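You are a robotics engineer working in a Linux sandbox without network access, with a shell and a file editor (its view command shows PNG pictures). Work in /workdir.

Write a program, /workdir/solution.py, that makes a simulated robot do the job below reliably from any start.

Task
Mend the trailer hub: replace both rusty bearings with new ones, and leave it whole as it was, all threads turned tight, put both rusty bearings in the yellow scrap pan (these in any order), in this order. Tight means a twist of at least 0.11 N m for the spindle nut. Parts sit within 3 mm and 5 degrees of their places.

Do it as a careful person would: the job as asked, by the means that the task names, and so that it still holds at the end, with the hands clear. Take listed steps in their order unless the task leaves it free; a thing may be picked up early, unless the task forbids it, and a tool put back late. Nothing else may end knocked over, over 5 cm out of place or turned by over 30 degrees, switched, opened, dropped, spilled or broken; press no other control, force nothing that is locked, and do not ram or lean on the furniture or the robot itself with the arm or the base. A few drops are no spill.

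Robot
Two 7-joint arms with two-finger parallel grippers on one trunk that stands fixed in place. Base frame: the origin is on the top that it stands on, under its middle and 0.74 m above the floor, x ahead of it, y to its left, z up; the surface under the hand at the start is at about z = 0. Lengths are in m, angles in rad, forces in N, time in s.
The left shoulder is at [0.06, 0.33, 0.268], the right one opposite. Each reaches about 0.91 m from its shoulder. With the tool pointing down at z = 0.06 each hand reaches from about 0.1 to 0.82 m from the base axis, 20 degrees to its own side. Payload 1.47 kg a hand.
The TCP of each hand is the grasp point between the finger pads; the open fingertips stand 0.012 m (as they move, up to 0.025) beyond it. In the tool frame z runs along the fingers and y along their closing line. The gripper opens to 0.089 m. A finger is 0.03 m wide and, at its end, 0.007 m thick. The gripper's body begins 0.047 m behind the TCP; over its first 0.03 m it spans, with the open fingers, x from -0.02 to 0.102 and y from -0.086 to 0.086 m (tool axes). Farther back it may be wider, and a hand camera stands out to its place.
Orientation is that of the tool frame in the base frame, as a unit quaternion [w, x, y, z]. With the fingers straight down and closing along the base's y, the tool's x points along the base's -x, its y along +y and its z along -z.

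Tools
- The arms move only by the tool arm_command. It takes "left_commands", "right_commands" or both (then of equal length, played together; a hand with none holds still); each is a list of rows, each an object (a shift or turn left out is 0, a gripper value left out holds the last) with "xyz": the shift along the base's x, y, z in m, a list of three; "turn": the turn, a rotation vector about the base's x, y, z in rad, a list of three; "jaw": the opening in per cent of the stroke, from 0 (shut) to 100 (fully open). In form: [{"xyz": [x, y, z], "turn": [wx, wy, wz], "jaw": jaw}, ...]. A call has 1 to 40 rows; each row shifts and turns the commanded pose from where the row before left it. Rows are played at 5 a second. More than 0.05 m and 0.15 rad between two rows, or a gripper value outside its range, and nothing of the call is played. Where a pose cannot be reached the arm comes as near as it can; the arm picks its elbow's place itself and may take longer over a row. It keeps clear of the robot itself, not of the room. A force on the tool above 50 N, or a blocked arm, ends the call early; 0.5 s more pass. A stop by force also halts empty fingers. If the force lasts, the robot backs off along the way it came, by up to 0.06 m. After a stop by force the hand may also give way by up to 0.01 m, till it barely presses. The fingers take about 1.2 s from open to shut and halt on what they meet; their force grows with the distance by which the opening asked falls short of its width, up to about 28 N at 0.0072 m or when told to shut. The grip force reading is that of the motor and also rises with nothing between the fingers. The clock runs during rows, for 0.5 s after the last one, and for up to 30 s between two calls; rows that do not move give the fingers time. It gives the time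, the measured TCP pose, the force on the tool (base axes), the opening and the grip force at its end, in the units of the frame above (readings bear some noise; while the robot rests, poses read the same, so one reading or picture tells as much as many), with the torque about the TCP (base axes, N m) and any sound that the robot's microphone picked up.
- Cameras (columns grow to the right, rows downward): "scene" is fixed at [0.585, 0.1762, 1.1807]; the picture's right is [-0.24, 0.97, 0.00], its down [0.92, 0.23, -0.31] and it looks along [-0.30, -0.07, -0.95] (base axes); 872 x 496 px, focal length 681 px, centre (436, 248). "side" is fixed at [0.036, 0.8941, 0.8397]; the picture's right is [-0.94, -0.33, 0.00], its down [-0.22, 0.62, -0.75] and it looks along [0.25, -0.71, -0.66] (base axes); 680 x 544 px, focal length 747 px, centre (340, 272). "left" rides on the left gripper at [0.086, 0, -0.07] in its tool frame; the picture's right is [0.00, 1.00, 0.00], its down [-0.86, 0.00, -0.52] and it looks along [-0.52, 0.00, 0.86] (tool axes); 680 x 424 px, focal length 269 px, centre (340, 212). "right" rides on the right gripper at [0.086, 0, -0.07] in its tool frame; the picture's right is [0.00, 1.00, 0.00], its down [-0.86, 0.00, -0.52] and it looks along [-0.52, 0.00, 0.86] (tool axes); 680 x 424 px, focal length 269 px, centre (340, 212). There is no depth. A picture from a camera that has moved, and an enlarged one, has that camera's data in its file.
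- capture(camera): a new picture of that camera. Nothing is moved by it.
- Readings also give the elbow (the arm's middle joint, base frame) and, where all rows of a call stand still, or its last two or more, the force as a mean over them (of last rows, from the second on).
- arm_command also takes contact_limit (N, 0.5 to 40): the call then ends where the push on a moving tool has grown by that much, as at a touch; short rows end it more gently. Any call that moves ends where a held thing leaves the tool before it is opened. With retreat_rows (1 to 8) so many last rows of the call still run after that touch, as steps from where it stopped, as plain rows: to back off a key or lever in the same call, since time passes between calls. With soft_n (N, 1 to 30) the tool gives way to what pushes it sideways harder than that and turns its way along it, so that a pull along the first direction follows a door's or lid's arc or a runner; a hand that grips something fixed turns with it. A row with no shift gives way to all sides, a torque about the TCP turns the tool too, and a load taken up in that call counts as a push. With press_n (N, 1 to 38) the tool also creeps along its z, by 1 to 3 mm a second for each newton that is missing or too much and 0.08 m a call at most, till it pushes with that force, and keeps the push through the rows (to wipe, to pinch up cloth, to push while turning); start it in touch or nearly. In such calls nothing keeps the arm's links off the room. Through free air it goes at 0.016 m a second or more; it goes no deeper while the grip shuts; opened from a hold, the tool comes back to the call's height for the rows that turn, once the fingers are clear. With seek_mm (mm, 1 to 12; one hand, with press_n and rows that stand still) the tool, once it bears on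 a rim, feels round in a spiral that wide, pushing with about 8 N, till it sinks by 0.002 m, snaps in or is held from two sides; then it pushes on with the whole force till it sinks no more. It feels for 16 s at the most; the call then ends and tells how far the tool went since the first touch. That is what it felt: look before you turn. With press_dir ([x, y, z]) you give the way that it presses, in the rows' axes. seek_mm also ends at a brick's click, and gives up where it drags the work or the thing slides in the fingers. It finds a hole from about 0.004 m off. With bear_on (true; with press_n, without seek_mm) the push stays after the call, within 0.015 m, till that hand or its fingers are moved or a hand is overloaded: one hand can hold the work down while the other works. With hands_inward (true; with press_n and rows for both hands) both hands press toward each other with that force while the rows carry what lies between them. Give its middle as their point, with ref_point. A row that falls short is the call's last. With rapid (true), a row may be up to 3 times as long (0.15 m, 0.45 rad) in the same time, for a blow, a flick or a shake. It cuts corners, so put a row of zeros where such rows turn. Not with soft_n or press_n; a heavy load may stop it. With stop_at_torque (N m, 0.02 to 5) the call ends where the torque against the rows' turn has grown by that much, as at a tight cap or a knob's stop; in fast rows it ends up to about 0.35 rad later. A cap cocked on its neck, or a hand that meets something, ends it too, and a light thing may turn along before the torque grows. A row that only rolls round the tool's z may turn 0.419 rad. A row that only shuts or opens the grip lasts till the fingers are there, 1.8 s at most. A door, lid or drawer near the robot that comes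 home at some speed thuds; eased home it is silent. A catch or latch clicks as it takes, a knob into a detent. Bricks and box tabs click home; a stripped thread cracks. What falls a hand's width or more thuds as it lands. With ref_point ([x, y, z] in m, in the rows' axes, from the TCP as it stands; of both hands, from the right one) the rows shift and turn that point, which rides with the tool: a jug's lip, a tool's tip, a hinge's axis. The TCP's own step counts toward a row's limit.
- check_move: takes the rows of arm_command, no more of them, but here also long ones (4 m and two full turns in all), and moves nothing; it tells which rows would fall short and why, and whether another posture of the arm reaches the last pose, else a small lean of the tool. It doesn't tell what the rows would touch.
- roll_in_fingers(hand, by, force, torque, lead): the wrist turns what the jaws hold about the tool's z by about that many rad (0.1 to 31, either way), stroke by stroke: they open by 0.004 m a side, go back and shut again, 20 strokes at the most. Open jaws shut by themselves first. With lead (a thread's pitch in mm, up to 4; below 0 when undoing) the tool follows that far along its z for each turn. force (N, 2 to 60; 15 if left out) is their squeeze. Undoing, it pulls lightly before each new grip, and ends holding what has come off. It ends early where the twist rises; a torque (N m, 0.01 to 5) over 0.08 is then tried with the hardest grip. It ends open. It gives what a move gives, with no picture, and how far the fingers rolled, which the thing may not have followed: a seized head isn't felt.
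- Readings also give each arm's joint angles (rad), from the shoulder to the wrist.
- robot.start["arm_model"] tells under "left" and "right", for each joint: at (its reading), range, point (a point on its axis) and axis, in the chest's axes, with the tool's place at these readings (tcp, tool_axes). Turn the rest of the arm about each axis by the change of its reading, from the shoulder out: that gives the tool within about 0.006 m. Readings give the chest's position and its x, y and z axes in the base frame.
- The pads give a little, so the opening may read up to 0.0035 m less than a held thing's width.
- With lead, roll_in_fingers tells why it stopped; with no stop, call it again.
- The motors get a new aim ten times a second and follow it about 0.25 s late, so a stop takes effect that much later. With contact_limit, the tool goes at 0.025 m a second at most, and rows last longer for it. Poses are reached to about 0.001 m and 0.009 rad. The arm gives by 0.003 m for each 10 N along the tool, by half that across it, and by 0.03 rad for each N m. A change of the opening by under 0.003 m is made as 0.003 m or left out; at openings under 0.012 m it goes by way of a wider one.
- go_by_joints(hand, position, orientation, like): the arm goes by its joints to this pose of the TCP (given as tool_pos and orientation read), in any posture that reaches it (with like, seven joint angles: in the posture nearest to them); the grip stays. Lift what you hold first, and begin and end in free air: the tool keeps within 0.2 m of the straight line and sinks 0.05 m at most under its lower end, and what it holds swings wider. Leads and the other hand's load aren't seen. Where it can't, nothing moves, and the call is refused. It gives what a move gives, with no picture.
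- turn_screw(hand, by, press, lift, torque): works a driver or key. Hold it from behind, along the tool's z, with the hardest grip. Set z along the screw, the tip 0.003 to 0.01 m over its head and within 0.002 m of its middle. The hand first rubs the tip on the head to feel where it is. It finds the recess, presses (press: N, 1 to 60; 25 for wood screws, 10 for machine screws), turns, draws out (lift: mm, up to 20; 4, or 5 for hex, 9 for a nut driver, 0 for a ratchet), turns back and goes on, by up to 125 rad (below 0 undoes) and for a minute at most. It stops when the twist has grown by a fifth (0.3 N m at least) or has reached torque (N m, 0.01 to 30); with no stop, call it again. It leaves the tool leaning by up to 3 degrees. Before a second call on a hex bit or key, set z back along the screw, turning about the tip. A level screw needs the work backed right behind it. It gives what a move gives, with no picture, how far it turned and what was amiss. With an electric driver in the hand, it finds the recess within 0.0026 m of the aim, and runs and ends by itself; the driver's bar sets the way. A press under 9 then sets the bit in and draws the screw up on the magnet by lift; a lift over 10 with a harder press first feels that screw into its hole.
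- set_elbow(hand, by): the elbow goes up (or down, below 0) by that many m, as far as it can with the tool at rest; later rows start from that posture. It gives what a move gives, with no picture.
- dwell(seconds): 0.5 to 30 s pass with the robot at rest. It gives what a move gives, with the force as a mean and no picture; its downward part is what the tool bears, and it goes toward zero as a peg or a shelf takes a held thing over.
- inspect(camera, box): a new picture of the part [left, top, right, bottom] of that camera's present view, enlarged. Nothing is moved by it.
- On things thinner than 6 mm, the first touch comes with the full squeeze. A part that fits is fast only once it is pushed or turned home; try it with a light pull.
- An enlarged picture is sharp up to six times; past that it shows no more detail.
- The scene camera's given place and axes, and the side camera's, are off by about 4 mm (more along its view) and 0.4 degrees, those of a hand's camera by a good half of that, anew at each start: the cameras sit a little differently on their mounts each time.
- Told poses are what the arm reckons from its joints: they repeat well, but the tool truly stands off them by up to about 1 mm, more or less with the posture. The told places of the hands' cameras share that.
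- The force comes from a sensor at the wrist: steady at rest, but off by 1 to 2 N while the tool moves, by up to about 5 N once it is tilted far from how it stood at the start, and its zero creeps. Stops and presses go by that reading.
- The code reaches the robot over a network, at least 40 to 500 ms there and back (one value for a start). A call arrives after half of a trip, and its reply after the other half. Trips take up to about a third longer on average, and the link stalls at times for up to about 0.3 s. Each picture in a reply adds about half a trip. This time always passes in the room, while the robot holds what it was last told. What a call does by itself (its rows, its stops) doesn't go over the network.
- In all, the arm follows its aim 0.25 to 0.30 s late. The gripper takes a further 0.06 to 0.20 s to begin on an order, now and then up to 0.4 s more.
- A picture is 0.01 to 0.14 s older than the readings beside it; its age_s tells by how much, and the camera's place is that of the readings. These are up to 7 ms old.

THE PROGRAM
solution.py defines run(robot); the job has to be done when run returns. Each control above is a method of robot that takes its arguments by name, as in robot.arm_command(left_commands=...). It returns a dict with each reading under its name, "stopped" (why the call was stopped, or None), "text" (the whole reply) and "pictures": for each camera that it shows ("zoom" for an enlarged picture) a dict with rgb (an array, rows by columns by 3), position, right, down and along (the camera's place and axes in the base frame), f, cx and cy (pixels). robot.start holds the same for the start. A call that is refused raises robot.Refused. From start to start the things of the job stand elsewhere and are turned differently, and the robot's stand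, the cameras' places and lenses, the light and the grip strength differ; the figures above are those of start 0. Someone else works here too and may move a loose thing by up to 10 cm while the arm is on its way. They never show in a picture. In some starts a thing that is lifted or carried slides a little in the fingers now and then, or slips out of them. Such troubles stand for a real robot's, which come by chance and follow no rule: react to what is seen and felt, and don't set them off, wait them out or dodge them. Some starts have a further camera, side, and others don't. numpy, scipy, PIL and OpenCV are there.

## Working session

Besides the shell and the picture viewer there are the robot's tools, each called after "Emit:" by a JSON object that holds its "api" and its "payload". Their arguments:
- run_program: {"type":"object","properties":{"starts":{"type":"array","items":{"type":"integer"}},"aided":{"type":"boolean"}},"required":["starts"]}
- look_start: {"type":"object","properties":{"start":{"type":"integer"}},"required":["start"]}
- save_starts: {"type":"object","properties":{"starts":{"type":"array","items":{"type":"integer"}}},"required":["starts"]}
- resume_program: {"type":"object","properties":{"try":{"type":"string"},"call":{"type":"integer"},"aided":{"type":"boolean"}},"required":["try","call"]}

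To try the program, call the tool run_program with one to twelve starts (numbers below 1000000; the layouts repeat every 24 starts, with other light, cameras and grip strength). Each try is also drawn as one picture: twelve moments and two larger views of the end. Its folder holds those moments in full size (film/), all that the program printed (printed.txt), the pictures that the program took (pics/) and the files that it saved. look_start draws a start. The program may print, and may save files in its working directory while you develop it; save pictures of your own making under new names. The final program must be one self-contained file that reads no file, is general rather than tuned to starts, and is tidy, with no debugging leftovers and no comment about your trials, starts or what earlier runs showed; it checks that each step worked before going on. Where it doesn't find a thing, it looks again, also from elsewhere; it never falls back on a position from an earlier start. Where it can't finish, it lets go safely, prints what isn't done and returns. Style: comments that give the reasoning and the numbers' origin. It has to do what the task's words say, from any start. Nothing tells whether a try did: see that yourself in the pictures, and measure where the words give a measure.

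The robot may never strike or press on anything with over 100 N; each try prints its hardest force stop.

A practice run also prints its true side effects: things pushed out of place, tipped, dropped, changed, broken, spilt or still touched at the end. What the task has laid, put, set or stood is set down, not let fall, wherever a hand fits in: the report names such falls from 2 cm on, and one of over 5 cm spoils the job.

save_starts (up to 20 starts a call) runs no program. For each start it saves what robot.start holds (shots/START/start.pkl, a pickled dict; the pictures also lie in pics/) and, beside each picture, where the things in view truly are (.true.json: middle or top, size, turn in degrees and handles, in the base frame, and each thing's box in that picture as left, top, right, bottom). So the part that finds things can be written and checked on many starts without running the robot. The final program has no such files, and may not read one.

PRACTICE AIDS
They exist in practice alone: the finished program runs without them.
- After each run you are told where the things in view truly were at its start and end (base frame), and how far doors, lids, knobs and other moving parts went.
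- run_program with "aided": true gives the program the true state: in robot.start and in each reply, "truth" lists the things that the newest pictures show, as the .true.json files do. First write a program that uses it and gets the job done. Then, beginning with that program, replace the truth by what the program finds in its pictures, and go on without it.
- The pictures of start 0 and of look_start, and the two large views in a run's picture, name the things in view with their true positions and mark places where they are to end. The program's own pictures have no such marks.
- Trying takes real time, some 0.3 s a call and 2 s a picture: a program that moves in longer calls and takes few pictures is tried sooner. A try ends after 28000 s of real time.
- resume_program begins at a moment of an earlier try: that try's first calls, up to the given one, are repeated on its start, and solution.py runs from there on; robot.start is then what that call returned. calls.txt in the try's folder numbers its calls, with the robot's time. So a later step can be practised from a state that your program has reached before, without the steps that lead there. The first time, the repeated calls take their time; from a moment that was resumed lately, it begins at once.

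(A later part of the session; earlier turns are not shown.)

```bash
cd /workdir; cat dev/tr.sh; for s in 52 59; do echo "=========== $s"; dev/tr.sh 032_start$s 170 | grep -v "PULL\|TURNED\|CHOSE\|check \|REVIEW" | awk '/^DROP|^TROUBLE/{p=14} p>0{print; p--}' | head -90; done
```

```text
#!/bin/bash
# tr.sh run  -> summary lines of trace
grep -v "^    t" runs/$1/trace.txt | sed 's/  */ /g; s/np.float64//g; s/\[ /[/g; s/ \]/]/g; s/\([0-9][0-9]\.[0-9]\)[0-9]\+/\1/g; s/\(0\.[0-9][0-9]\)[0-9]\+/\1/g' | cut -c1-${2:-170}
=========== 52
DROP dust cap [273.1 172.9 179.1]
TROUBLE dropped on purpose
 TRUTH spindle nut (0.24, 0.25, 0.15) -90.0 0
 TRUTH dust cap (0.26, -0.16, 0.05) 7.0 115
 TRUTH dust cap (0.28, -0.18, 0.04) 21.0 90
ON SPINDLE? dust cap 0.17
STAND [239.6 251.0] 0.52 [('spindle nut', (151.5), -0.01, 0.88)]
 SIGHTING dust cap False [51.6 0.99 29.4] 1.61 0.36
 SIGHTING dust cap False [51.7 -4.97 29.2] 1.58 0.34
 SIGHTING dust cap False [198.8 186.9 56.3] 1.4 0.31
 SIGHTING dust cap False [189.7 295.0 53.7] 1.59 0.25
 SIGHTING dust cap False [283.5 -191.1 44.5] 1.57 0.42
 SIGHTING dust cap False [280.2 -189.8 51.7] 2.06 0.31
 SIGHTING dust cap True [220.2 155.8 44.4] 1.58 0.43
EXAMINED dust cap [220.2 155.8 44.4] [227.4 154.5 65.4] tilt 0.54 score 0.15 rust 0.0
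TROUBLE the dust cap is not to be found
ON SPINDLE? dust cap 0.17
STAND [240.0 250.8] 0.51 [('spindle nut', (151.5), -0.01, 0.86)]
 SIGHTING dust cap False [197.2 192.9 47.5] 1.36 0.35
 SIGHTING dust cap False [198.7 186.9 56.1] 1.4 0.33
 SIGHTING dust cap False [198.7 298.3 61.4] 1.2 0.27
 SIGHTING dust cap False [185.9 294.7 54.6] 1.61 0.25
 SIGHTING dust cap False [198.7 186.8 56.1] 1.4 0.33
 SIGHTING dust cap False [283.5 -191.1 44.5] 1.57 0.43
 SIGHTING dust cap False [280.1 -189.9 51.6] 2.07 0.32
 SIGHTING dust cap False [198.8 298.2 61.5] 1.2 0.27
 SIGHTING dust cap True [276.0 191.1 57.3] 1.46 0.4
EXAMINED dust cap [276.0 191.1 57.3] [275.5 197.8 40.4] tilt 1.509 score 0.1 rust 0.0
 SIGHTING dust cap True [220.4 155.8 44.2] 1.58 0.39
DROP spacer [335.5 192.6 108.3]
TROUBLE dropped on purpose
 TRUTH brass spacer (0.39, 0.27, 0.02) -63.0 65
 TRUTH hub leaflet (0.51, 0.07, 0.13) -88.0 0
ON SPINDLE? spacer 0.28
STAND [239.2 251.0] 0.52 [('rusty inner bearing', (76.0), -0.01, 0.77)]
 SIGHTING spacer False [403.0 279.8 15.3] 1.14 0.56
EXAMINED spacer [403.0 279.8 15.3] [398.8 278.3 26.9] tilt 1.11 score 0.65 rust 0.0
STEP taking the rusty inner bearing off
STAND [239.2 251.1] 0.51 [('rusty inner bearing', (76.0), -0.01, 0.75)]
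 PRESENT rusty inner bearing 0.82
TROUBLE the rusty inner bearing left the fingers
 TRUTH rusty bearing (0.30, -0.30, 0.02) -29.0 0
 JOINTS left [0.1 0.68 0.4] [-1.403 -0.38 -0.04 1.927 -0.01 1.607 -0.00]
ON SPINDLE? rusty inner bearing 0.16
STAND [238.7 250.6] 0.42 []
 SIGHTING rusty inner bearing False [299.7 -310.2 24.1] 0.01 0.7
EXAMINED rusty inner bearing [299.7 -310.2 24.1] [301.3 -307.0 24.7] tilt 0.00 score 0.83 rust 1.0
STEP fitting the new inner bearing
STAND [238.8 250.8] 0.38 []
 ABSENT new inner bearing 0.13
CONFIRM new inner bearing [322.5 -107.7 25.4] [-0.91 0.20 -0.36] 0.91
HOLD new inner bearing [-0.07 0.93 0.81] 0.85 tilt 0.00 at [238.0 250.0 178.7]
 TRUTH new blue bearing (0.23, 0.24, 0.18) 59.0 0
SANK new inner bearing True -1.0
TROUBLE no hand gets at the spacer
STAND [238.5 250.9] 0.56 [('new inner bearing', (76.0), -2.36, 0.83)]
 ABSENT spacer 0.24
TROUBLE no hand gets at the spacer
STAND [238.5 250.7] 0.58 [('new inner bearing', (76.0), -2.36, 0.82)]
 ABSENT spacer 0.25
TROUBLE no hand gets at the spacer
STAND [238.4 250.8] 0.57 [('new inner bearing', (76.0), -2.36, 0.85)]
 ABSENT spacer 0.25
TROUBLE no hand gets at the spacer
STAND [238.2 250.9] 0.55 [('new inner bearing', (76.0), -2.36, 0.84)]
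 ABSENT spacer 0.25
TROUBLE no hand gets at the spacer
STAND [238.6 250.7] 0.54 [('new inner bearing', (76.0), -2.36, 0.83)]
 ABSENT spacer 0.24
TROUBLE no hand gets at the spacer
=========== 59
DROP spacer [337.7 239.4 106.8]
TROUBLE dropped on purpose
 TRUTH brass spacer (0.45, 0.24, 0.02) -95.0 39
 TRUTH rusty bearing (0.23, 0.25, 0.07) -90.0 0
 TRUTH hub leaflet (0.56, 0.22, 0.13) -97.0 0
ON SPINDLE? spacer 0.24
STAND [238.9 250.7] 0.54 [('rusty inner bearing', (76.0), -0.01, 0.79)]
 SIGHTING spacer False [450.0 245.9 21.5] 0.67 0.62
EXAMINED spacer [450.0 245.9 21.5] [449.0 242.0 22.9] tilt 0.67 score 0.83 rust 0.04
STEP taking the rusty inner bearing off
STAND [238.7 250.8] 0.52 [('rusty inner bearing', (76.0), -0.01, 0.79)]
 PRESENT rusty inner bearing 0.84
CONFIRM rusty inner bearing [300.7 -181.6 23.8] [-1.189 1.56 -0.15] 0.94
 TRUTH rusty bearing (0.30, -0.18, 0.02) -60.0 0
STEP fitting the new inner bearing
TROUBLE no hand gets at the spacer
STAND [238.6 250.8] 0.58 [('new inner bearing', (76.0), 0.79, 0.82)]
 ABSENT spacer 0.24
TROUBLE no hand gets at the spacer
STAND [238.8 250.9] 0.55 [('new inner bearing', (76.0), 0.79, 0.82)]
 ABSENT spacer 0.24
TROUBLE no hand gets at the spacer
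STAND [238.7 250.8] 0.55 [('new inner bearing', (76.0), 0.79, 0.8)]
 ABSENT spacer 0.25
TROUBLE no hand gets at the spacer
STAND [238.5 250.8] 0.55 [('new inner bearing', (76.0), 0.79, 0.8)]
 ABSENT spacer 0.25
TROUBLE no hand gets at the spacer
STAND [238.6 250.7] 0.56 [('new inner bearing', (76.0), 0.79, 0.83)]
 ABSENT spacer 0.24
TROUBLE no hand gets at the spacer
```

```bash
cd /workdir; grep -h "PRESENT\|ABSENT\|ON SPINDLE" runs/032*/trace.txt | python3 -c "
import sys,collections,re
d=collections.defaultdict(list)
for l in sys.stdin:
    w=l.split(); d[(' '.join(w[1:-1]).replace('new ','').replace('rusty ',''),w[0])].append(round(float(w[-1]),2))
for k in sorted(d): print(k,sorted(d[k]))
"; grep -h -A0 "^PRESS" runs/032*/trace.txt | head -40
```

```text
('SPINDLE? dust cap', 'ON') [0.1, 0.12, 0.17, 0.17, 0.79]
('SPINDLE? hub body', 'ON') [-0.0, 0.02, 0.02, 0.02, 0.03, 0.03]
('SPINDLE? inner bearing', 'ON') [0.11, 0.12, 0.14, 0.14, 0.16, 0.17, 0.82]
('SPINDLE? outer bearing', 'ON') [0.32, 0.32, 0.39, 0.39, 0.43, 0.8]
('SPINDLE? spacer', 'ON') [0.24, 0.27, 0.27, 0.28, 0.28, 0.29, 0.3, 0.31, 0.31]
('SPINDLE? spindle nut', 'ON') [0.08]
('dust cap', 'ABSENT') [0.06, 0.07, 0.08, 0.1, 0.13, 0.14, 0.16, 0.19]
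('dust cap', 'PRESENT') [0.65, 0.66, 0.7, 0.7, 0.72, 0.74, 0.75, 0.77, 0.77, 0.79, 0.8, 0.81, 0.81, 0.83, 0.84, 0.84, 0.88]
('hub body', 'ABSENT') [0.0, 0.0, 0.0, -0.0, -0.0, 0.01, 0.01, 0.02, 0.02, 0.02, 0.03, 0.03, 0.03]
('hub body', 'PRESENT') [0.62, 0.65, 0.69, 0.7, 0.7, 0.71, 0.72, 0.73, 0.73, 0.74, 0.75, 0.76, 0.76, 0.77, 0.78, 0.78, 0.79]
('inner bearing', 'ABSENT') [0.09, 0.11, 0.11, 0.12, 0.12, 0.13, 0.13, 0.13, 0.13, 0.13]
('inner bearing', 'PRESENT') [0.77, 0.77, 0.8, 0.8, 0.8, 0.81, 0.81, 0.81, 0.81, 0.81, 0.82, 0.82, 0.82, 0.82, 0.83, 0.83, 0.84, 0.84, 0.84, 0.85, 0.87]
('outer bearing', 'ABSENT') [0.36, 0.36, 0.36, 0.39, 0.4, 0.43]
('outer bearing', 'PRESENT') [0.39, 0.41, 0.43, 0.43, 0.44, 0.78, 0.79, 0.79, 0.81, 0.82, 0.82, 0.83, 0.83, 0.84, 0.85, 0.85, 0.85, 0.85, 0.85, 0.85, 0.86, 0.87, 0.89]
('spacer', 'ABSENT') [0.22, 0.22, 0.23, 0.23, 0.23, 0.23, 0.24, 0.24, 0.24, 0.24, 0.24, 0.24, 0.24, 0.24, 0.25, 0.25, 0.25, 0.25, 0.25, 0.25, 0.26]
('spacer', 'PRESENT') [0.83, 0.84, 0.86, 0.86, 0.86, 0.87, 0.88, 0.88, 0.89, 0.89, 0.89, 0.89, 0.89, 0.89, 0.9, 0.9, 0.91]
('spindle nut', 'ABSENT') [0.09, 0.15, 0.17, 0.17, 0.2]
('spindle nut', 'PRESENT') [0.55, 0.6, 0.64, 0.71, 0.73, 0.76, 0.76, 0.76, 0.77, 0.77, 0.78, 0.78, 0.82, 0.84, 0.84, 0.86, 0.87]
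('washer', 'ABSENT') [0.42, 0.44, 0.45, 0.49, 0.55]
('washer', 'PRESENT') [0.69, 0.7, 0.7, 0.74, 0.78, 0.78, 0.78, 0.8, 0.81, 0.81, 0.81, 0.85, 0.85, 0.86, 0.86, 0.87, 0.87]
PRESS [-0.9  0.2  4.8] 1.1 False
--
PRESS [-1.8  0.5  7. ] 1.0 False
--
PRESS [-1.  -0.3  9.9] 1.0 False
--
PRESS [-1.6  1.1 12.3] 0.9 False
--
PRESS [-2.9  0.6 16.1] 0.9 False
--
PRESS [-2.   0.8 17.5] 0.8 False
--
PRESS [-3.2  1.6 21.3] 0.7 False
--
PRESS [-4.4  2.3 22.3] -0.2 True
--
PRESS [-0.5  0.7  4.5] 1.3 False
--
PRESS [0.3 0.4 6.2] 1.2 False
--
PRESS [-0.6  1.1  9.9] 1.2 False
--
PRESS [-1.5  1.7 11.9] 1.2 False
--
PRESS [-1.9  0.3 15.3] 1.1 False
--
PRESS [-2.1  1.6 17.2] 1.1 False
--
PRESS [-3.7  3.6 20.4] -0.1 True
--
PRESS [ 0.  -0.6  4.1] 1.0 False
--
PRESS [-1.4  0.4  6.3] 0.9 False
--
PRESS [-0.8  0.9  9.7] 0.9 False
--
PRESS [-2.   0.8 12. ] 0.8 False
--
PRESS [-3.1  2.1 15.8] 0.6 False
--
```

```bash
cd /workdir; for s in 54 61; do echo "=========== $s"; dev/tr.sh 032_start$s 170 | grep -v "PULL\|TURNED\|CHOSE\|check \|PRES" | awk '/^DROP|^TROUBLE/{p=16} p>0{print; p--}' | head -75; done
```

```text
=========== 54
TROUBLE the new outer bearing left the fingers
 TRUTH new blue bearing (0.19, -0.30, 0.02) 76.0 0
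REVIEW dust cap [4. -2. 0.] 0.73
REVIEW spindle nut [6. -2. 0.] 0.6
REVIEW washer [5. -2. 0.] 0.86
REVIEW rusty outer bearing [3. -2. 0.] 0.86
REVIEW rusty inner bearing [3. -3. 0.] 0.85
ON SPINDLE? new outer bearing 0.39
STAND [240.2 248.9] 0.49 [('hub body', (100.0), -0.01, 0.73)]
 SIGHTING new outer bearing False [193.7 -307.3 29.6] 0.08 0.61
EXAMINED new outer bearing [193.7 -307.3 29.6] [192.9 -304.1 24.9] tilt 0.00 score 0.64 rust 0.0
CONFIRM new outer bearing [193.8 -306.0 23.9] [0.89 -1.915 -0.99] 0.9
HOLD new outer bearing [-1.537 -0.42 2.178] 0.75 tilt 0.00 at [239.8 249.1 177.1]
 TRUTH new blue bearing (0.24, 0.24, 0.17) -180.0 0
SANK new outer bearing True 0.1
STAND [239.6 249.3] 0.48 [('new outer bearing', (128.0), -2.88, 0.8)]
DROP rusty outer bearing [335.0 -102.5 68.8]
TROUBLE dropped on purpose
 TRUTH rusty bearing (0.29, -0.06, 0.02) -84.0 0
REVIEW rusty inner bearing [3. -5. 0.] 0.87
PAN [540.0 -268.3 0.00] -0.00 0.53
 SIGHTING rusty outer bearing False [295.5 -70.3 32.3] 0.16 0.76
EXAMINED rusty outer bearing [295.5 -70.3 32.3] [292.6 -68.2 25.5] tilt 0.00 score 0.27 rust 1.0
 SIGHTING rusty outer bearing False [295.4 -70.4 32.7] 0.16 0.76
 SIGHTING rusty outer bearing False [295.4 -70.4 26.0] 0.01 0.71
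 SIGHTING rusty outer bearing False [498.4 -219.8 22.9] 1.45 0.35
 SIGHTING rusty outer bearing False [204.9 -135.5 37.0] 1.45 0.31
 SIGHTING rusty outer bearing False [362.1 -136.5 36.0] 1.69 0.31
 SIGHTING rusty outer bearing False [295.4 -70.1 32.4] 0.16 0.78
 SIGHTING rusty outer bearing False [295.4 -70.2 32.7] 0.16 0.78
 SIGHTING rusty outer bearing False [295.5 -70.2 26.0] 0.01 0.7
 SIGHTING rusty outer bearing False [205.2 -135.8 39.2] 1.45 0.36
 SIGHTING rusty outer bearing False [43.0 0.18 20.7] 1.37 0.32
TROUBLE the rusty outer bearing is not to be found
REVIEW rusty inner bearing [3. -6. 0.] 0.87
PAN [540.3 -268.6 0.00] -0.01 0.54
 SIGHTING rusty outer bearing False [295.4 -70.2 32.7] 0.16 0.79
EXAMINED rusty outer bearing [295.4 -70.2 32.7] [292.8 -68.6 25.7] tilt 0.00 score 0.27 rust 1.0
 SIGHTING rusty outer bearing False [295.4 -70.2 32.7] 0.16 0.79
 SIGHTING rusty outer bearing False [295.4 -70.2 26.0] 0.01 0.71
 SIGHTING rusty outer bearing False [498.5 -219.8 22.9] 1.46 0.39
 SIGHTING rusty outer bearing False [204.9 -135.5 37.0] 1.45 0.33
 SIGHTING rusty outer bearing False [295.4 -70.2 32.8] 0.16 0.8
 SIGHTING rusty outer bearing False [295.4 -70.1 32.4] 0.16 0.8
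 SIGHTING rusty outer bearing False [295.5 -70.1 26.0] 0.01 0.71
 SIGHTING rusty outer bearing False [205.0 -135.5 37.0] 1.69 0.32
 SIGHTING rusty outer bearing False [205.0 -135.5 37.0] 1.45 0.32
 SIGHTING rusty outer bearing False [507.2 -356.0 20.7] 1.53 0.27
 SIGHTING rusty outer bearing False [507.3 -356.9 19.6] 1.53 0.27
TROUBLE the rusty outer bearing is not to be found
REVIEW rusty inner bearing [3. -5. 0.] 0.92
PAN [540.3 -268.6 0.00] -0.00 0.53
 SIGHTING rusty outer bearing False [295.4 -70.2 32.7] 0.16 0.78
EXAMINED rusty outer bearing [295.4 -70.2 32.7] [292.7 -68.4 25.6] tilt 0.01 score 0.26 rust 1.0
 SIGHTING rusty outer bearing False [295.4 -70.3 32.7] 0.16 0.78
 SIGHTING rusty outer bearing False [295.4 -70.2 26.0] 0.01 0.7
 SIGHTING rusty outer bearing False [498.4 -219.8 22.8] 1.45 0.41
 SIGHTING rusty outer bearing False [204.9 -135.4 37.0] 1.45 0.27
 SIGHTING rusty outer bearing False [295.4 -70.1 32.4] 0.16 0.8
 SIGHTING rusty outer bearing False [295.4 -70.2 32.8] 0.16 0.8
 SIGHTING rusty outer bearing False [295.5 -70.1 26.0] 0.01 0.71
 SIGHTING rusty outer bearing False [205.0 -135.5 37.0] 1.69 0.33
 SIGHTING rusty outer bearing False [205.0 -135.5 37.0] 1.45 0.33
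 SIGHTING rusty outer bearing False [507.2 -356.9 19.6] 1.53 0.27
 SIGHTING rusty outer bearing False [507.2 -356.9 19.6] 1.61 0.26
=========== 61
DROP new inner bearing [238.5 -222.6 100.2]
TROUBLE dropped on purpose
 TRUTH new blue bearing (0.24, -0.25, 0.02) -84.0 0
REVIEW new outer bearing [1. 1. 0.] 0.8
REVIEW dust cap [2. 0. 0.] 0.78
REVIEW spindle nut [3. 0. 0.] 0.62
REVIEW washer [2. 0. 0.] 0.89
REVIEW rusty outer bearing [3. 0. 0.] 0.86
REVIEW hub body [2. 0. 0.] 0.78
REVIEW spacer [2. 1. 0.] 0.83
REVIEW rusty inner bearing [2. 0. 0.] 0.79
ON SPINDLE? new inner bearing 0.11
STAND [238.8 250.2] 0.36 []
 SIGHTING new inner bearing False [250.4 -258.8 24.0] 0.01 0.62
EXAMINED new inner bearing [250.4 -258.8 24.0] [249.3 -259.4 24.6] tilt 0.00 score 0.77 rust 0.0
CONFIRM new inner bearing [248.6 -259.0 23.9] [-0.74 0.40 -0.63] 0.9
DROP new inner bearing [239.9 157.0 155.6]
TROUBLE dropped on purpose
 TRUTH new blue bearing (0.25, 0.20, 0.04) -171.0 14
REVIEW new outer bearing [1. 1. 0.] 0.86
REVIEW dust cap [2. 0. 0.] 0.8
REVIEW spindle nut [3. 0. 0.] 0.64
REVIEW washer [2. 0. 0.] 0.84
REVIEW rusty outer bearing [3. 0. 0.] 0.85
REVIEW hub body [2. 0. 0.] 0.78
REVIEW spacer [2. 1. 0.] 0.84
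REVIEW rusty inner bearing [2. -1. 0.] 0.82
ON SPINDLE? new inner bearing 0.11
STAND [238.7 250.2] 0.36 []
 SIGHTING new inner bearing False [253.7 203.5 40.5] 0.24 0.6
EXAMINED new inner bearing [253.7 203.5 40.5] [252.6 202.0 39.8] tilt 0.24 score 0.4 rust 0.0
CONFIRM new inner bearing [252.6 202.2 39.9] [0.00 0.22 0.13] 0.86
CONFIRM new inner bearing [340.7 98.7 25.9] [-0.34 0.44 -0.08] 0.76
TROUBLE the spacer is not where it was
 TRUTH brass spacer (0.35, 0.20, 0.03) -87.0 0
REVIEW new outer bearing [1. 1. 0.] 0.86
REVIEW dust cap [2. 0. 0.] 0.8
REVIEW spindle nut [3. 0. 0.] 0.65
REVIEW washer [2. 0. 0.] 0.86
REVIEW rusty outer bearing [3. 0. 0.] 0.85
REVIEW hub body [2. 0. 0.] 0.78
REVIEW rusty inner bearing [2. 0. 0.] 0.78
ON SPINDLE? spacer 0.26
STAND [239.0 250.2] 0.53 [('new inner bearing', (76.0), -1.08, 0.82)]
 SIGHTING spacer False [357.3 208.6 31.8] 0.0 0.6
EXAMINED spacer [357.3 208.6 31.8] [347.1 211.3 33.9] tilt 0.57 score 0.23 rust 0.0
 SIGHTING spacer False [354.6 209.0 39.3] 0.73 0.49
 SIGHTING spacer False [362.1 208.3 37.3] 0.33 0.43
 SIGHTING spacer False [180.1 147.4 36.3] 1.32 0.38
TROUBLE the spacer is not to be found
REVIEW new outer bearing [1. 1. 0.] 0.84
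REVIEW dust cap [2. 0. 0.] 0.81
REVIEW spindle nut [3. 0. 0.] 0.64
REVIEW washer [2. 0. 0.] 0.84
REVIEW rusty outer bearing [3. 0. 0.] 0.85
REVIEW hub body [2. 0. 0.] 0.78
REVIEW rusty inner bearing [2. 0. 0.] 0.78
ON SPINDLE? spacer 0.27
STAND [239.1 250.0] 0.55 [('new inner bearing', (76.0), -1.08, 0.83)]
 SIGHTING spacer False [357.4 208.6 31.8] 0.0 0.59
EXAMINED spacer [357.4 208.6 31.8] [355.2 208.1 31.5] tilt 0.00 score 0.21 rust 0.0
 SIGHTING spacer False [354.3 209.3 39.0] 0.75 0.44
 SIGHTING spacer False [361.7 208.3 37.0] 0.34 0.36
 SIGHTING spacer False [183.4 146.9 25.0] 1.31 0.36
 SIGHTING spacer False [183.4 146.9 25.0] 1.83 0.36
TROUBLE the rusty outer bearing left the fingers
 TRUTH rusty bearing (0.32, -0.06, 0.02) -90.0 0
REVIEW rusty inner bearing [1. 1. 0.] 0.87
PAN [541.1 -269.0 0.00] -0.00 0.55
 SIGHTING rusty outer bearing False [325.4 -63.7 26.0] 0.01 0.69
EXAMINED rusty outer bearing [325.4 -63.7 26.0] [323.4 -64.2 26.1] tilt 0.00 score 0.27 rust 1.0
 SIGHTING rusty outer bearing False [325.8 -63.9 31.8] 0.34 0.49
 SIGHTING rusty outer bearing False [325.9 -64.0 32.6] 0.38 0.46
 SIGHTING rusty outer bearing False [512.4 -333.6 25.1] 1.21 0.55
EXAMINED rusty outer bearing [512.4 -333.6 25.1] [506.6 -331.8 19.5] tilt 1.197 score 0.08 rust 0.0
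```

```bash
cd /workdir; for s in 66 71; do echo "=========== $s"; dev/tr.sh 032_start$s 170 | grep -v "PULL\|TURNED\|check \|PRES\|REVIEW" | awk '/^DROP|^TROUBLE/{p=13} p>0{print; p--}' | head -100; done
```

```text
=========== 66
DROP dust cap [247.2 335.0 202.7]
TROUBLE dropped on purpose
 TRUTH dust cap (0.24, 0.35, 0.14) -89.0 0
ON SPINDLE? dust cap 0.79
STAND [241.8 351.0] 0.63 [('dust cap', (145.0), -3.13, 0.87)]
 CHOSE left [0.24 0.35 0.15] yaw -3.13 tilt 0.0 cost 1.11
HOLD dust cap [0.07 0.00 -0.26] 0.65 tilt -0.00 at [241.3 350.8 187.8]
 TRUTH dust cap (0.24, 0.35, 0.18) -89.0 0
 CHOSE left [0.34 0.11 0.05] yaw -3.14 tilt 0.0 cost 0.59
DROP dust cap [288.1 242.5 134.5]
TROUBLE dropped on purpose
 TRUTH dust cap (0.24, 0.13, 0.04) 107.0 169
 TRUTH dust cap (0.25, 0.13, 0.04) -161.0 180
ON SPINDLE? dust cap 0.12
STAND [241.4 350.6] 0.46 [('spindle nut', (153.0), 3.12, 0.81)]
 SIGHTING dust cap False [249.8 130.7 42.2] 0.01 0.64
 CHOSE right [0.25 0.13 0.13] yaw -2.09 tilt 0.0 cost 0.5
 CHOSE right [0.25 0.13 0.13] yaw -0.52 tilt 0.0 cost 0.21
EXAMINED dust cap [249.8 130.7 42.2] [258.4 133.5 47.3] tilt 0.00 score 0.64 rust 1.0
 TRUTH spindle nut (0.24, 0.35, 0.15) -90.0 0
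STEP taking the spindle nut off
STAND [241.4 350.7] 0.45 [('spindle nut', (152.5), 3.12, 0.77)]
 CHOSE left [0.24 0.35 0.17] yaw 3.12 tilt 0.0 cost 1.12
DROP new outer bearing [253.9 -131.3 100.2]
TROUBLE dropped on purpose
 TRUTH new blue bearing (0.25, -0.16, 0.02) -149.0 0
ON SPINDLE? new outer bearing 0.38
STAND [242.4 350.9] 0.56 [('hub body', (100.0), -3.14, 0.7)]
 SIGHTING new outer bearing False [248.7 -171.3 23.9] 0.01 0.57
 CHOSE left [0.24 -0.17 0.10] yaw 2.09 tilt 0.0 cost 0.5
 CHOSE left [0.24 -0.17 0.10] yaw 0.52 tilt 0.0 cost 0.2
EXAMINED new outer bearing [248.7 -171.3 23.9] [256.0 -169.2 23.8] tilt 0.03 score 0.6 rust 0.0
 CHOSE left [0.25 -0.16 0.04] yaw 1.84 tilt 0.0 cost 0.0
CONFIRM new outer bearing [256.1 -169.0 23.7] [0.19 0.25 -0.08] 0.94
 CHOSE left [0.24 0.35 0.20] yaw -2.88 tilt 0.01 cost 1.08
HOLD new outer bearing [-0.27 -0.07 0.31] 0.81 tilt 0.00 at [241.2 350.7 179.1]
 TRUTH new blue bearing (0.24, 0.35, 0.17) -60.0 0
TROUBLE the dust cap does not go down to its seat
 TRUTH dust cap (0.24, 0.35, 0.18) -101.0 180
 CHOSE left [0.34 0.11 0.05] yaw 2.88 tilt 0.0 cost 0.61
DROP dust cap [327.9 149.9 85.3]
TROUBLE dropped on purpose
 TRUTH new blue bearing (0.24, 0.35, 0.12) -60.0 0
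 TRUTH dust cap (0.30, 0.17, 0.04) -124.0 180
ON SPINDLE? dust cap 0.10
STAND [242.9 351.0] 0.47 [('spindle nut', (152.5), -2.12, 0.84)]
 SIGHTING dust cap False [301.1 173.4 42.2] 3.13 0.74
 CHOSE left [0.30 0.17 0.13] yaw 2.62 tilt 0.0 cost 0.5
 CHOSE left [0.30 0.17 0.13] yaw 1.05 tilt 0.0 cost 0.23
EXAMINED dust cap [301.1 173.4 42.2] [309.6 176.6 47.2] tilt 0.01 score 0.49 rust 1.0
 CHOSE left [0.31 0.17 0.05] yaw 2.62 tilt 0.0 cost 0.0
CONFIRM dust cap [309.3 177.1 47.4] [-0.27 0.44 0.19] 0.46
 CHOSE left [0.24 0.35 0.21] yaw -2.88 tilt 0.01 cost 1.14
HOLD dust cap [-0.98 0.1 2.522] 0.38 tilt 0.00 at [243.0 350.4 200.7]
TROUBLE the dust cap does not go down to its seat
 TRUTH dust cap (0.24, 0.35, 0.18) -79.0 180
 CHOSE left [0.34 0.11 0.05] yaw 2.88 tilt 0.01 cost 0.62
CONFIRM dust cap [340.0 119.8 42.1] [-1.002 0.63 0.16] 0.48
STAND [243.0 350.8] 0.46 [('spindle nut', (152.5), -2.12, 0.75)]
 ABSENT dust cap 0.08
 CHOSE left [0.34 0.12 0.05] yaw 2.62 tilt 0.0 cost 0.0
CONFIRM dust cap [340.5 120.7 41.7] [0.44 0.87 -0.44] 0.54
 CHOSE left [0.24 0.35 0.21] yaw -2.87 tilt 0.0 cost 1.08
HOLD dust cap [1.195 -0.14 -3.259] 0.33 tilt -0.01 at [244.1 351.2 205.0]
 TRUTH new blue bearing (0.24, 0.35, 0.07) -170.0 0
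 TRUTH dust cap (0.24, 0.35, 0.20) -64.0 180
SANK dust cap True 43.0
TROUBLE the dust cap does not go down to its seat
 TRUTH dust cap (0.24, 0.35, 0.18) -64.0 180
 CHOSE left [0.34 0.11 0.05] yaw 2.88 tilt 0.0 cost 0.61
CONFIRM dust cap [339.6 118.6 42.1] [-1.291 0.15 0.16] 0.45
STAND [242.9 351.1] 0.45 [('spindle nut', (152.5), -2.12, 0.75)]
 ABSENT dust cap 0.06
 CHOSE left [0.34 0.11 0.05] yaw 2.63 tilt 0.0 cost 0.0
CONFIRM dust cap [340.0 119.6 41.7] [0.40 0.99 -0.45] 0.52
 CHOSE left [0.24 0.35 0.21] yaw -3.14 tilt 0.0 cost 1.07
HOLD dust cap [2.432 -0.26 -3.27] 0.39 tilt -0.00 at [245.8 351.5 204.3]
 TRUTH dust cap (0.24, 0.35, 0.20) -63.0 180
SANK dust cap True 43.0
TROUBLE the dust cap does not go down to its seat
 TRUTH dust cap (0.24, 0.35, 0.18) -63.0 180
 TRUTH hub board (0.28, 0.1, 0.00) -90.0 0
 CHOSE left [0.34 0.11 0.05] yaw -3.14 tilt 0.0 cost 0.59
CONFIRM dust cap [339.9 117.6 42.1] [-1.573 -0.69 0.14] 0.43
STAND [243.2 351.0] 0.45 [('spindle nut', (152.5), -2.12, 0.74)]
 ABSENT dust cap 0.07
 CHOSE left [0.34 0.11 0.05] yaw 2.62 tilt 0.0 cost 0.0
CONFIRM dust cap [340.0 119.3 41.6] [0.12 1.66 -0.52] 0.55
 CHOSE left [0.24 0.35 0.21] yaw -2.88 tilt 0.01 cost 1.09
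HOLD dust cap [1.787 -0.27 -3.384] 0.33 tilt -0.01 at [245.3 351.3 205.1]
 TRUTH dust cap (0.24, 0.35, 0.20) -19.0 180
SANK dust cap True 42.9
TROUBLE the dust cap does not go down to its seat
 TRUTH spindle nut (0.24, 0.35, 0.15) -31.0 0
 TRUTH dust cap (0.24, 0.35, 0.18) -19.0 180
 TRUTH axle stand (0.24, 0.35, 0.08) -90.0 0
 CHOSE left [0.34 0.11 0.05] yaw 2.88 tilt 0.0 cost 0.61
CONFIRM dust cap [339.9 119.0 42.1] [-0.67 0.30 0.18] 0.47
=========== 71
DROP new inner bearing [236.5 -4.416 100.7]
TROUBLE dropped on purpose
 TRUTH new blue bearing (0.23, -0.00, 0.02) -21.0 0
ON SPINDLE? new inner bearing 0.13
STAND [241.3 249.2] 0.43 []
 SIGHTING new inner bearing False [244.2 -4.054 32.1] 0.12 0.63
 CHOSE right [0.24 -0.00 0.11] yaw -2.09 tilt 0.0 cost 0.5
 CHOSE right [0.24 -0.00 0.11] yaw -0.52 tilt 0.0 cost 0.24
EXAMINED new inner bearing [244.2 -4.054 32.1] [238.5 -0.86 26.5] tilt 0.0 score 0.68 rust 0.0
 CHOSE left [0.23 -0.00 0.04] yaw -3.14 tilt 0.78 cost 1.5
CONFIRM new inner bearing [237.3 -3.484 25.9] [-1.214 -2.619 -0.65] 0.95
 CHOSE left [0.23 0.24 0.2] yaw -2.09 tilt 0.78 cost 1.24
HOLD new inner bearing [-1.035 0.25 -0.08] 0.83 tilt 0.0 at [240.8 248.1 178.0]
 TRUTH new blue bearing (0.24, 0.25, 0.17) 39.0 0
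DROP spacer [289.1 244.8 192.8]
TROUBLE dropped on purpose
 TRUTH brass spacer (0.34, 0.25, 0.03) -88.0 90
ON SPINDLE? spacer 0.26
STAND [242.0 249.0] 0.53 [('new inner bearing', (76.0), 1.57, 0.84)]
 SIGHTING spacer False [347.6 251.2 32.6] 1.59 0.44
 SIGHTING spacer False [347.6 251.2 32.6] 1.55 0.44
 SIGHTING spacer False [291.1 179.7 40.8] 1.81 0.4
 SIGHTING spacer False [232.7 83.5 40.0] 0.74 0.28
 SIGHTING spacer False [230.1 83.1 39.7] 0.73 0.26
 SIGHTING spacer False [229.0 85.2 38.3] 0.34 0.26
 SIGHTING spacer False [290.1 178.7 40.7] 1.58 0.39
 SIGHTING spacer False [290.1 178.7 40.7] 1.56 0.39
 SIGHTING spacer False [197.6 307.9 46.3] 1.2 0.34
TROUBLE no hand gets at the spacer
 SIGHTING spacer False [285.4 -182.7 52.5] 0.21 0.68
 CHOSE right [0.28 -0.18 0.12] yaw -2.62 tilt 0.0 cost 0.5
 CHOSE right [0.28 -0.18 0.12] yaw -1.05 tilt 0.0 cost 0.23
EXAMINED spacer [285.4 -182.7 52.5] [278.4 -177.9 16.8] tilt 0.04 score 0.72 rust 1.0
 SIGHTING spacer False [345.4 -222.6 50.2] 0.26 0.67
 CHOSE right [0.34 -0.22 0.12] yaw -2.62 tilt 0.0 cost 0.0
 CHOSE right [0.34 -0.22 0.12] yaw 2.09 tilt 0.0 cost 0.2
EXAMINED spacer [345.4 -222.6 50.2] [339.5 -218.3 16.5] tilt 0.02 score 0.74 rust 1.0
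 SIGHTING spacer False [285.5 -183.2 49.6] 0.23 0.65
 SIGHTING spacer False [211.8 -223.5 53.1] 0.1 0.61
 CHOSE right [0.23 -0.21 0.12] yaw -2.62 tilt 0.3 cost 0.3
 CHOSE right [0.21 -0.20 0.12] yaw -1.57 tilt 0.3 cost 0.35
DROP hub body [290.2 143.8 114.7]
TROUBLE dropped on purpose
 TRUTH hub body (0.30, 0.11, 0.04) -114.0 0
ON SPINDLE? hub body 0.02
STAND [241.6 249.1] 0.41 [('spacer', (102.0), -1.27, 0.89)]
 SIGHTING hub body False [311.0 107.0 43.7] 2.98 0.36
 SIGHTING hub body False [310.9 107.0 43.7] 2.98 0.36
 SIGHTING hub body False [310.9 106.9 43.7] 2.98 0.35
 SIGHTING hub body False [299.0 118.7 55.4] 2.3 0.27
 SIGHTING hub body False [308.7 120.8 56.9] 2.26 0.26
 SIGHTING hub body False [321.9 118.6 55.4] 2.27 0.26
 SIGHTING hub body False [300.7 123.9 57.0] 2.22 0.25
 SIGHTING hub body False [299.6 119.1 55.3] 2.31 0.27
 SIGHTING hub body False [300.9 120.6 52.3] 2.27 0.27
TROUBLE the hand does not get over the spindle
 TRUTH new blue bearing (0.20, -0.22, 0.02) -36.0 0
TROUBLE there is no room to put the new outer bearing down
TROUBLE there is no room to put the new outer bearing down
TROUBLE there is no room to put the new outer bearing down
TROUBLE there is no room to put the new outer bearing down
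TROUBLE there is no room to put the new outer bearing down
 JOINTS left [0.09 0.68 0.4] [-1.407 -0.39 -0.03 1.934 -0.01 1.6 -0.00]
```

```bash
cd /workdir; ls runs/032_start54/pics | tail -8; ls runs/032_start54/pics | wc -l; cat runs/032_start54/pics/$(ls runs/032_start54/pics | grep zoom.json | tail -1); echo; head -c 600 runs/032_start54/calls.txt; cat dev/tools.py dev/mont.py; grep -n -B14 "^EXAMINED rusty outer" runs/032_start54/trace.txt | cut -c1-190 | head -18; grep CALIB runs/032_start54/trace.txt; du -sh runs; df -h /workdir | tail -1
```

```text
988_zoom.json
988_zoom.png
992_zoom.json
992_zoom.png
995_zoom.json
995_zoom.png
998_zoom.json
998_zoom.png
624
{"position": [0.1211, 0.2224, 0.3404], "right": [1.0, -0.0019, -0.0046], "down": [0.0007, -0.8572, 0.5149], "along": [-0.0049, -0.5149, -0.8572], "f": 420.1, "cx": 343.1, "cy": 330.6, "age_s": 0.039}
1 0.2 s capture
2 0.8 s capture
3 7.8 s arm_command
4 14.7 s arm_command
5 20.2 s arm_command
6 20.5 s capture
7 26.2 s arm_command
8 27.3 s arm_command
9 32.8 s arm_command
10 33.2 s capture
11 46.6 s arm_command
12 48.3 s arm_command
13 48.6 s inspect
14 53.0 s arm_command
15 53.3 s inspect
16 57.7 s arm_command
17 58.0 s inspect
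18 65.9 s arm_command
19 71.9 s arm_command
20 73.1 s arm_command
21 73.4 s inspect
22 77.8 s arm_command
23 78.2 s inspect
24 82.6 s arm_command
25 82.9 s inspect
26 85.5 s capture
27 91.6 s arm_command
28 91.9 s inspect
29 94.2 s inspect
30 95.9 s inspect
31 98.1 import json,glob,sys,pickle
from PIL import Image
np.set_printoptions(precision=4, suppress=True, linewidth=170)
def loadpic(f):
    d=json.load(open(f[:-4]+'.json')); d['rgb']=np.array(Image.open(f).convert('RGB')); return d
def draw(view,bodies,others=(),gamma=0.7,scale=1,colour=(0,255,0)):
    im=(255*(view.rgb/255.)**gamma).astype('u1')
    im=cv2.resize(im,None,fx=scale,fy=scale,interpolation=cv2.INTER_CUBIC)
    for sh,po in bodies:
        e=seen_edges(view,sh,po,list(others)+[b for b in bodies if b[0] is not sh])
        for u,v in (view.project(po.to_world(e[:,:3]))+.5)*scale-.5:
            cv2.circle(im,(int(u*16),int(v*16)),10,colour,-1,cv2.LINE_AA,4)
    return im
def sheet(ims,cols,f='pics/z.png',maxw=2000):
    h=max(i.shape[0] for i in ims); w=max(i.shape[1] for i in ims)
    W=np.zeros((h*((len(ims)+cols-1)//cols),w*cols,3),'u1')
    for j,i in enumerate(ims): W[(j//cols)*h:(j//cols)*h+i.shape[0],(j%cols)*w:(j%cols)*w+i.shape[1]]=i
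    if W.shape[1]>maxw: W=cv2.resize(W,None,fx=maxw/W.shape[1],fy=maxw/W.shape[1],interpolation=cv2.INTER_AREA)
    cv2.imwrite(f,W[...,::-1])
def surveys():
    out={}
    for f in sorted(glob.glob('runs/02[34]_start*/survey.pkl')): out[int(f.split('start')[1].split('/')[0])]=f
    return out
def survey(f):
    d,T=pickle.load(open(f,'rb')); V={}
    for k,(pic,h) in d.items(): V[k]=View(pic,Mount(.004,.007),*((Pose(h[0],h[1]),h[2]) if h else ()))
    return V,T
import sys,glob
from PIL import Image, ImageDraw
out=sys.argv[1]; cols=int(sys.argv[2]); fs=sys.argv[3:]
ims=[Image.open(f).convert('RGB') for f in fs]
w=max(i.size[0] for i in ims); h=max(i.size[1] for i in ims)
W=Image.new('RGB',(w*cols,h*((len(ims)+cols-1)//cols)))
for j,(i,f) in enumerate(zip(ims,fs)):
    ImageDraw.Draw(i).text((3,3),f.split('/')[-1],fill=(255,255,0))
    W.paste(i,((j%cols)*w,(j//cols)*h))
if W.size[0]>2000: W=W.resize((2000,int(W.size[1]*2000/W.size[0])))
W.save(out)
951-    t1724/3019 r n1 d[0 0 0] w0.00 56.0  -> [ 334.8 -102.    86.9] hd-2.37 F[0.6 0.1 0.8] T0.0 w56.0 j[ 0.4 -0.1  0.3  2.6  0.1  0.6 -0.1] 
952-    t1732/3026 r n34 d[  45.2 -498.   313.1] w-0.77   -> [ 380.2 -599.8  398.7] hd-3.14 F[ 0.8 -0.1  1. ] T0.0 w56.0 j[-0.1 -0.2 -0.5  1.7 -0.1  1.6 -0.6] 
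953-REVIEW rusty inner bearing [ 3. -5.  0.] 0.87
954-  CHOSE right [ 0.54  -0.269  0.14 ] yaw 3.14 tilt 0.0 cost 0.5
955-    t1739/3030 r n26 d[ 159.9  331.1 -247.5] w-0.00   -> [ 541.2 -267.8  152.4] hd-3.14 F[ 0.7 -0.1  0.5] T0.0 w56.0 j[ 0.2  0.1 -0.   2.1  0.   0.9  0.1] 
956-    t1740/3031 r n2 d[ -1.1  -0.9 -12.4] w0.00  [8] -> [ 539.9 -269.2  139.5] hd-3.14 F[ 0.8 -0.4  0.9] T-0.01 w56.0 j[ 0.2  0.2 -0.   2.1  0.   0.9  0.1] 
957-PAN [ 540.068 -268.315    0.001] -0.007 0.5390264391899109
958-    t1747/3036 r n26 d[-159.9 -330.8  260.5] w-0.00   -> [ 378.9 -600.5  400. ] hd3.14 F[0.7 0.  0.8] T-0.01 w56.0 j[-0.2 -0.2 -0.5  1.7 -0.1  1.6 -0.6] 
959-  SIGHTING rusty outer bearing False [295.5   -70.377  32.373] 0.16 0.76
960-  CHOSE left [ 0.295 -0.07   0.113] yaw 2.09 tilt 0.0 cost 0.5
961-    t1759/3046 l n40 d[ -85.6 -670.  -281. ] w-1.04   -> [295.2 -69.8 120.4] hd2.09 F[0.3 0.  0.4] T-0.01 w73.9 j[ 1.1  0.1 -0.   2.2  0.   0.8 -0. ] 
962-    t1760/3047 l n1 d[ 0.3 -0.6 -7.5] w0.00  [8] -> [295.7 -71.3 112.8] hd2.09 F[ 0.3 -0.2  0.4] T0.0 w73.9 j[ 1.1  0.1 -0.   2.2  0.   0.8 -0. ] 
963-  CHOSE left [ 0.295 -0.07   0.113] yaw -2.62 tilt 0.0 cost 0.24
964-    t1766/3051 l n17 d[-0.2  0.9  0.1] w1.57   -> [296.7 -69.  113.1] hd-2.62 F[ 0.4 -0.3  0.5] T-0.01 w73.9 j[ 1.1  0.1 -0.1  2.2  0.   0.8  1.5] 
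965:EXAMINED rusty outer bearing [295.5   -70.377  32.373] [292.641 -68.267  25.517] tilt 0.008 score 0.27 rust 1.0
--
982-  SIGHTING rusty outer bearing False [ 512.12  -217.936   24.584] 1.51 0.25
983-  SIGHTING rusty outer bearing False [296.841 181.243  45.13 ] 1.55 0.29
CALIBRATED right [281.568  -1.846   0.031] -0.007 [ 1.677 -2.896  0.752  0.868  3.864  1.089] 0.7871604561805725
CALIBRATED left [239.32  248.841  -0.071] 0.006 [ 0.166  1.548 -4.797  2.145 -1.998 -1.31 ] 0.5828478932380676
3.0G	runs
/dev/vda        252G  4.5G   77G   6% /
```

```bash
cd /workdir; cat > dev/pics_at.sh <<'EOF'
#!/bin/bash
# pics_at.sh run t0 t1 -> picture files taken between robot times
awk -v a=$2 -v b=$3 '$2>=a && $2<=b && ($4=="inspect"||$4=="capture"){print $1}' runs/$1/calls.txt | while read n; do ls runs/$1/pics/$(printf %03d $n)_*.png 2>/dev/null; done
EOF
chmod +x dev/pics_at.sh; dev/pics_at.sh 032_start54 1755 1768; grep -B3 "^EXAMINED" runs/032_start61/trace.txt | grep -B2 "spacer\|rusty" | cut -c1-100 | head -20; ls runs/032_start54/pics | sed 's/_.*//' | sort -n | uniq | tail -3; ls runs/032_start54/pics | sed 's/.*_//' | sort | uniq -c; grep -c "inspect\|capture" runs/032_start54/calls.txt
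```

```text
    t1112/1938 l n18 d[-0.  -0.7 15.7] w1.58   -> [357.5 208.8 123.9] hd-2.09 F[ 0.2  0.4 -0.2] T0.0
    t1114/1939 l n2 d[ -0.1  -0.2 -16.1] w0.00  [8] -> [356.8 208.8 108.1] hd-2.09 F[ 0.2  0.8 -0.2]
EXAMINED spacer [357.378 208.628  31.842] [347.14  211.325  33.962] tilt 0.577 score 0.23 rust 0.0
--
    t1158/1994 l n18 d[ 0.2 -0.6 15.6] w1.57   -> [205.3 154.1 123.3] hd-2.62 F[ 0.2  0.5 -0.3] T0.0
    t1159/1995 l n2 d[  0.3  -0.1 -10.5] w0.00  [8] -> [205.4 153.7 113.4] hd-2.62 F[0.3 0.4 0.2] T0
EXAMINED spacer [205.644 153.985  31.85 ] [224.584 151.24   21.701] tilt 1.391 score 0.13 rust 0.0
--
    t1179/2019 l n25 d[-0.4  1.1  2.2] w-2.62   -> [289.5 305.2 123.9] hd1.05 F[0.  0.2 0.3] T0.01 w
    t1180/2020 l n1 d[-0.4  0.6 -2.1] w0.00  [8] -> [289.4 305.3 121.6] hd1.05 F[ 0.1  0.5 -0.3] T0.
EXAMINED spacer [289.075 305.779  45.774] [270.38  279.909  68.193] tilt 0.7 score 0.16 rust 0.0
--
    t1210/2053 l n18 d[ 0.  -0.4 18.6] w1.57   -> [185.4 147.2 123.2] hd-2.62 F[ 0.2  0.7 -0.5] T0.0
    t1212/2054 l n2 d[ -0.3  -0.1 -10.4] w0.00  [8] -> [185.1 146.5 113.1] hd-2.62 F[ 0.3  0.7 -0.2]
EXAMINED spacer [185.115 147.081  29.023] [205.502 163.956  49.346] tilt 1.274 score 0.13 rust 0.0
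--
    t1282/2168 l n17 d[ 0.3 -0.   8.2] w-1.57   -> [286.7 171.2 123.7] hd1.04 F[-0.1  0.3 -0.3] T0.0
    t1283/2169 l n1 d[ 0.3  0.6 -2.4] w0.00  [8] -> [287.2 172.2 121.4] hd1.04 F[-0.1  0.4 -0.3] T0.
EXAMINED spacer [287.048 171.773  39.045] [283.904 186.615  21.651] tilt 1.339 score 0.18 rust 0.0
--
1513
1516
1520
     11 left.json
     11 left.png
      3 right.json
      3 right.png
     25 scene.json
     25 scene.png
      1 side.json
      1 side.png
    272 zoom.json
    272 zoom.png
308
```

```bash
cd /workdir; cat > dev/pics_at.sh <<'EOF'
#!/bin/bash
# pics_at.sh run t0 t1 -> picture files taken between robot times
paste <(awk '($4=="inspect"||$4=="capture"){print $2}' runs/$1/calls.txt) <(ls runs/$1/pics | grep png | grep -v "^000" | sort -n) | awk -v a=$2 -v b=$3 -v r=$1 '$1>=a && $1<=b {print "runs/" r "/pics/" $2}'
EOF
python3 dev/mont.py pics/z.png 3 $(dev/pics_at.sh 032_start54 1747 1768) $(dev/pics_at.sh 032_start61 1095 1116 | tail -3)
```

```text
(no output)
```

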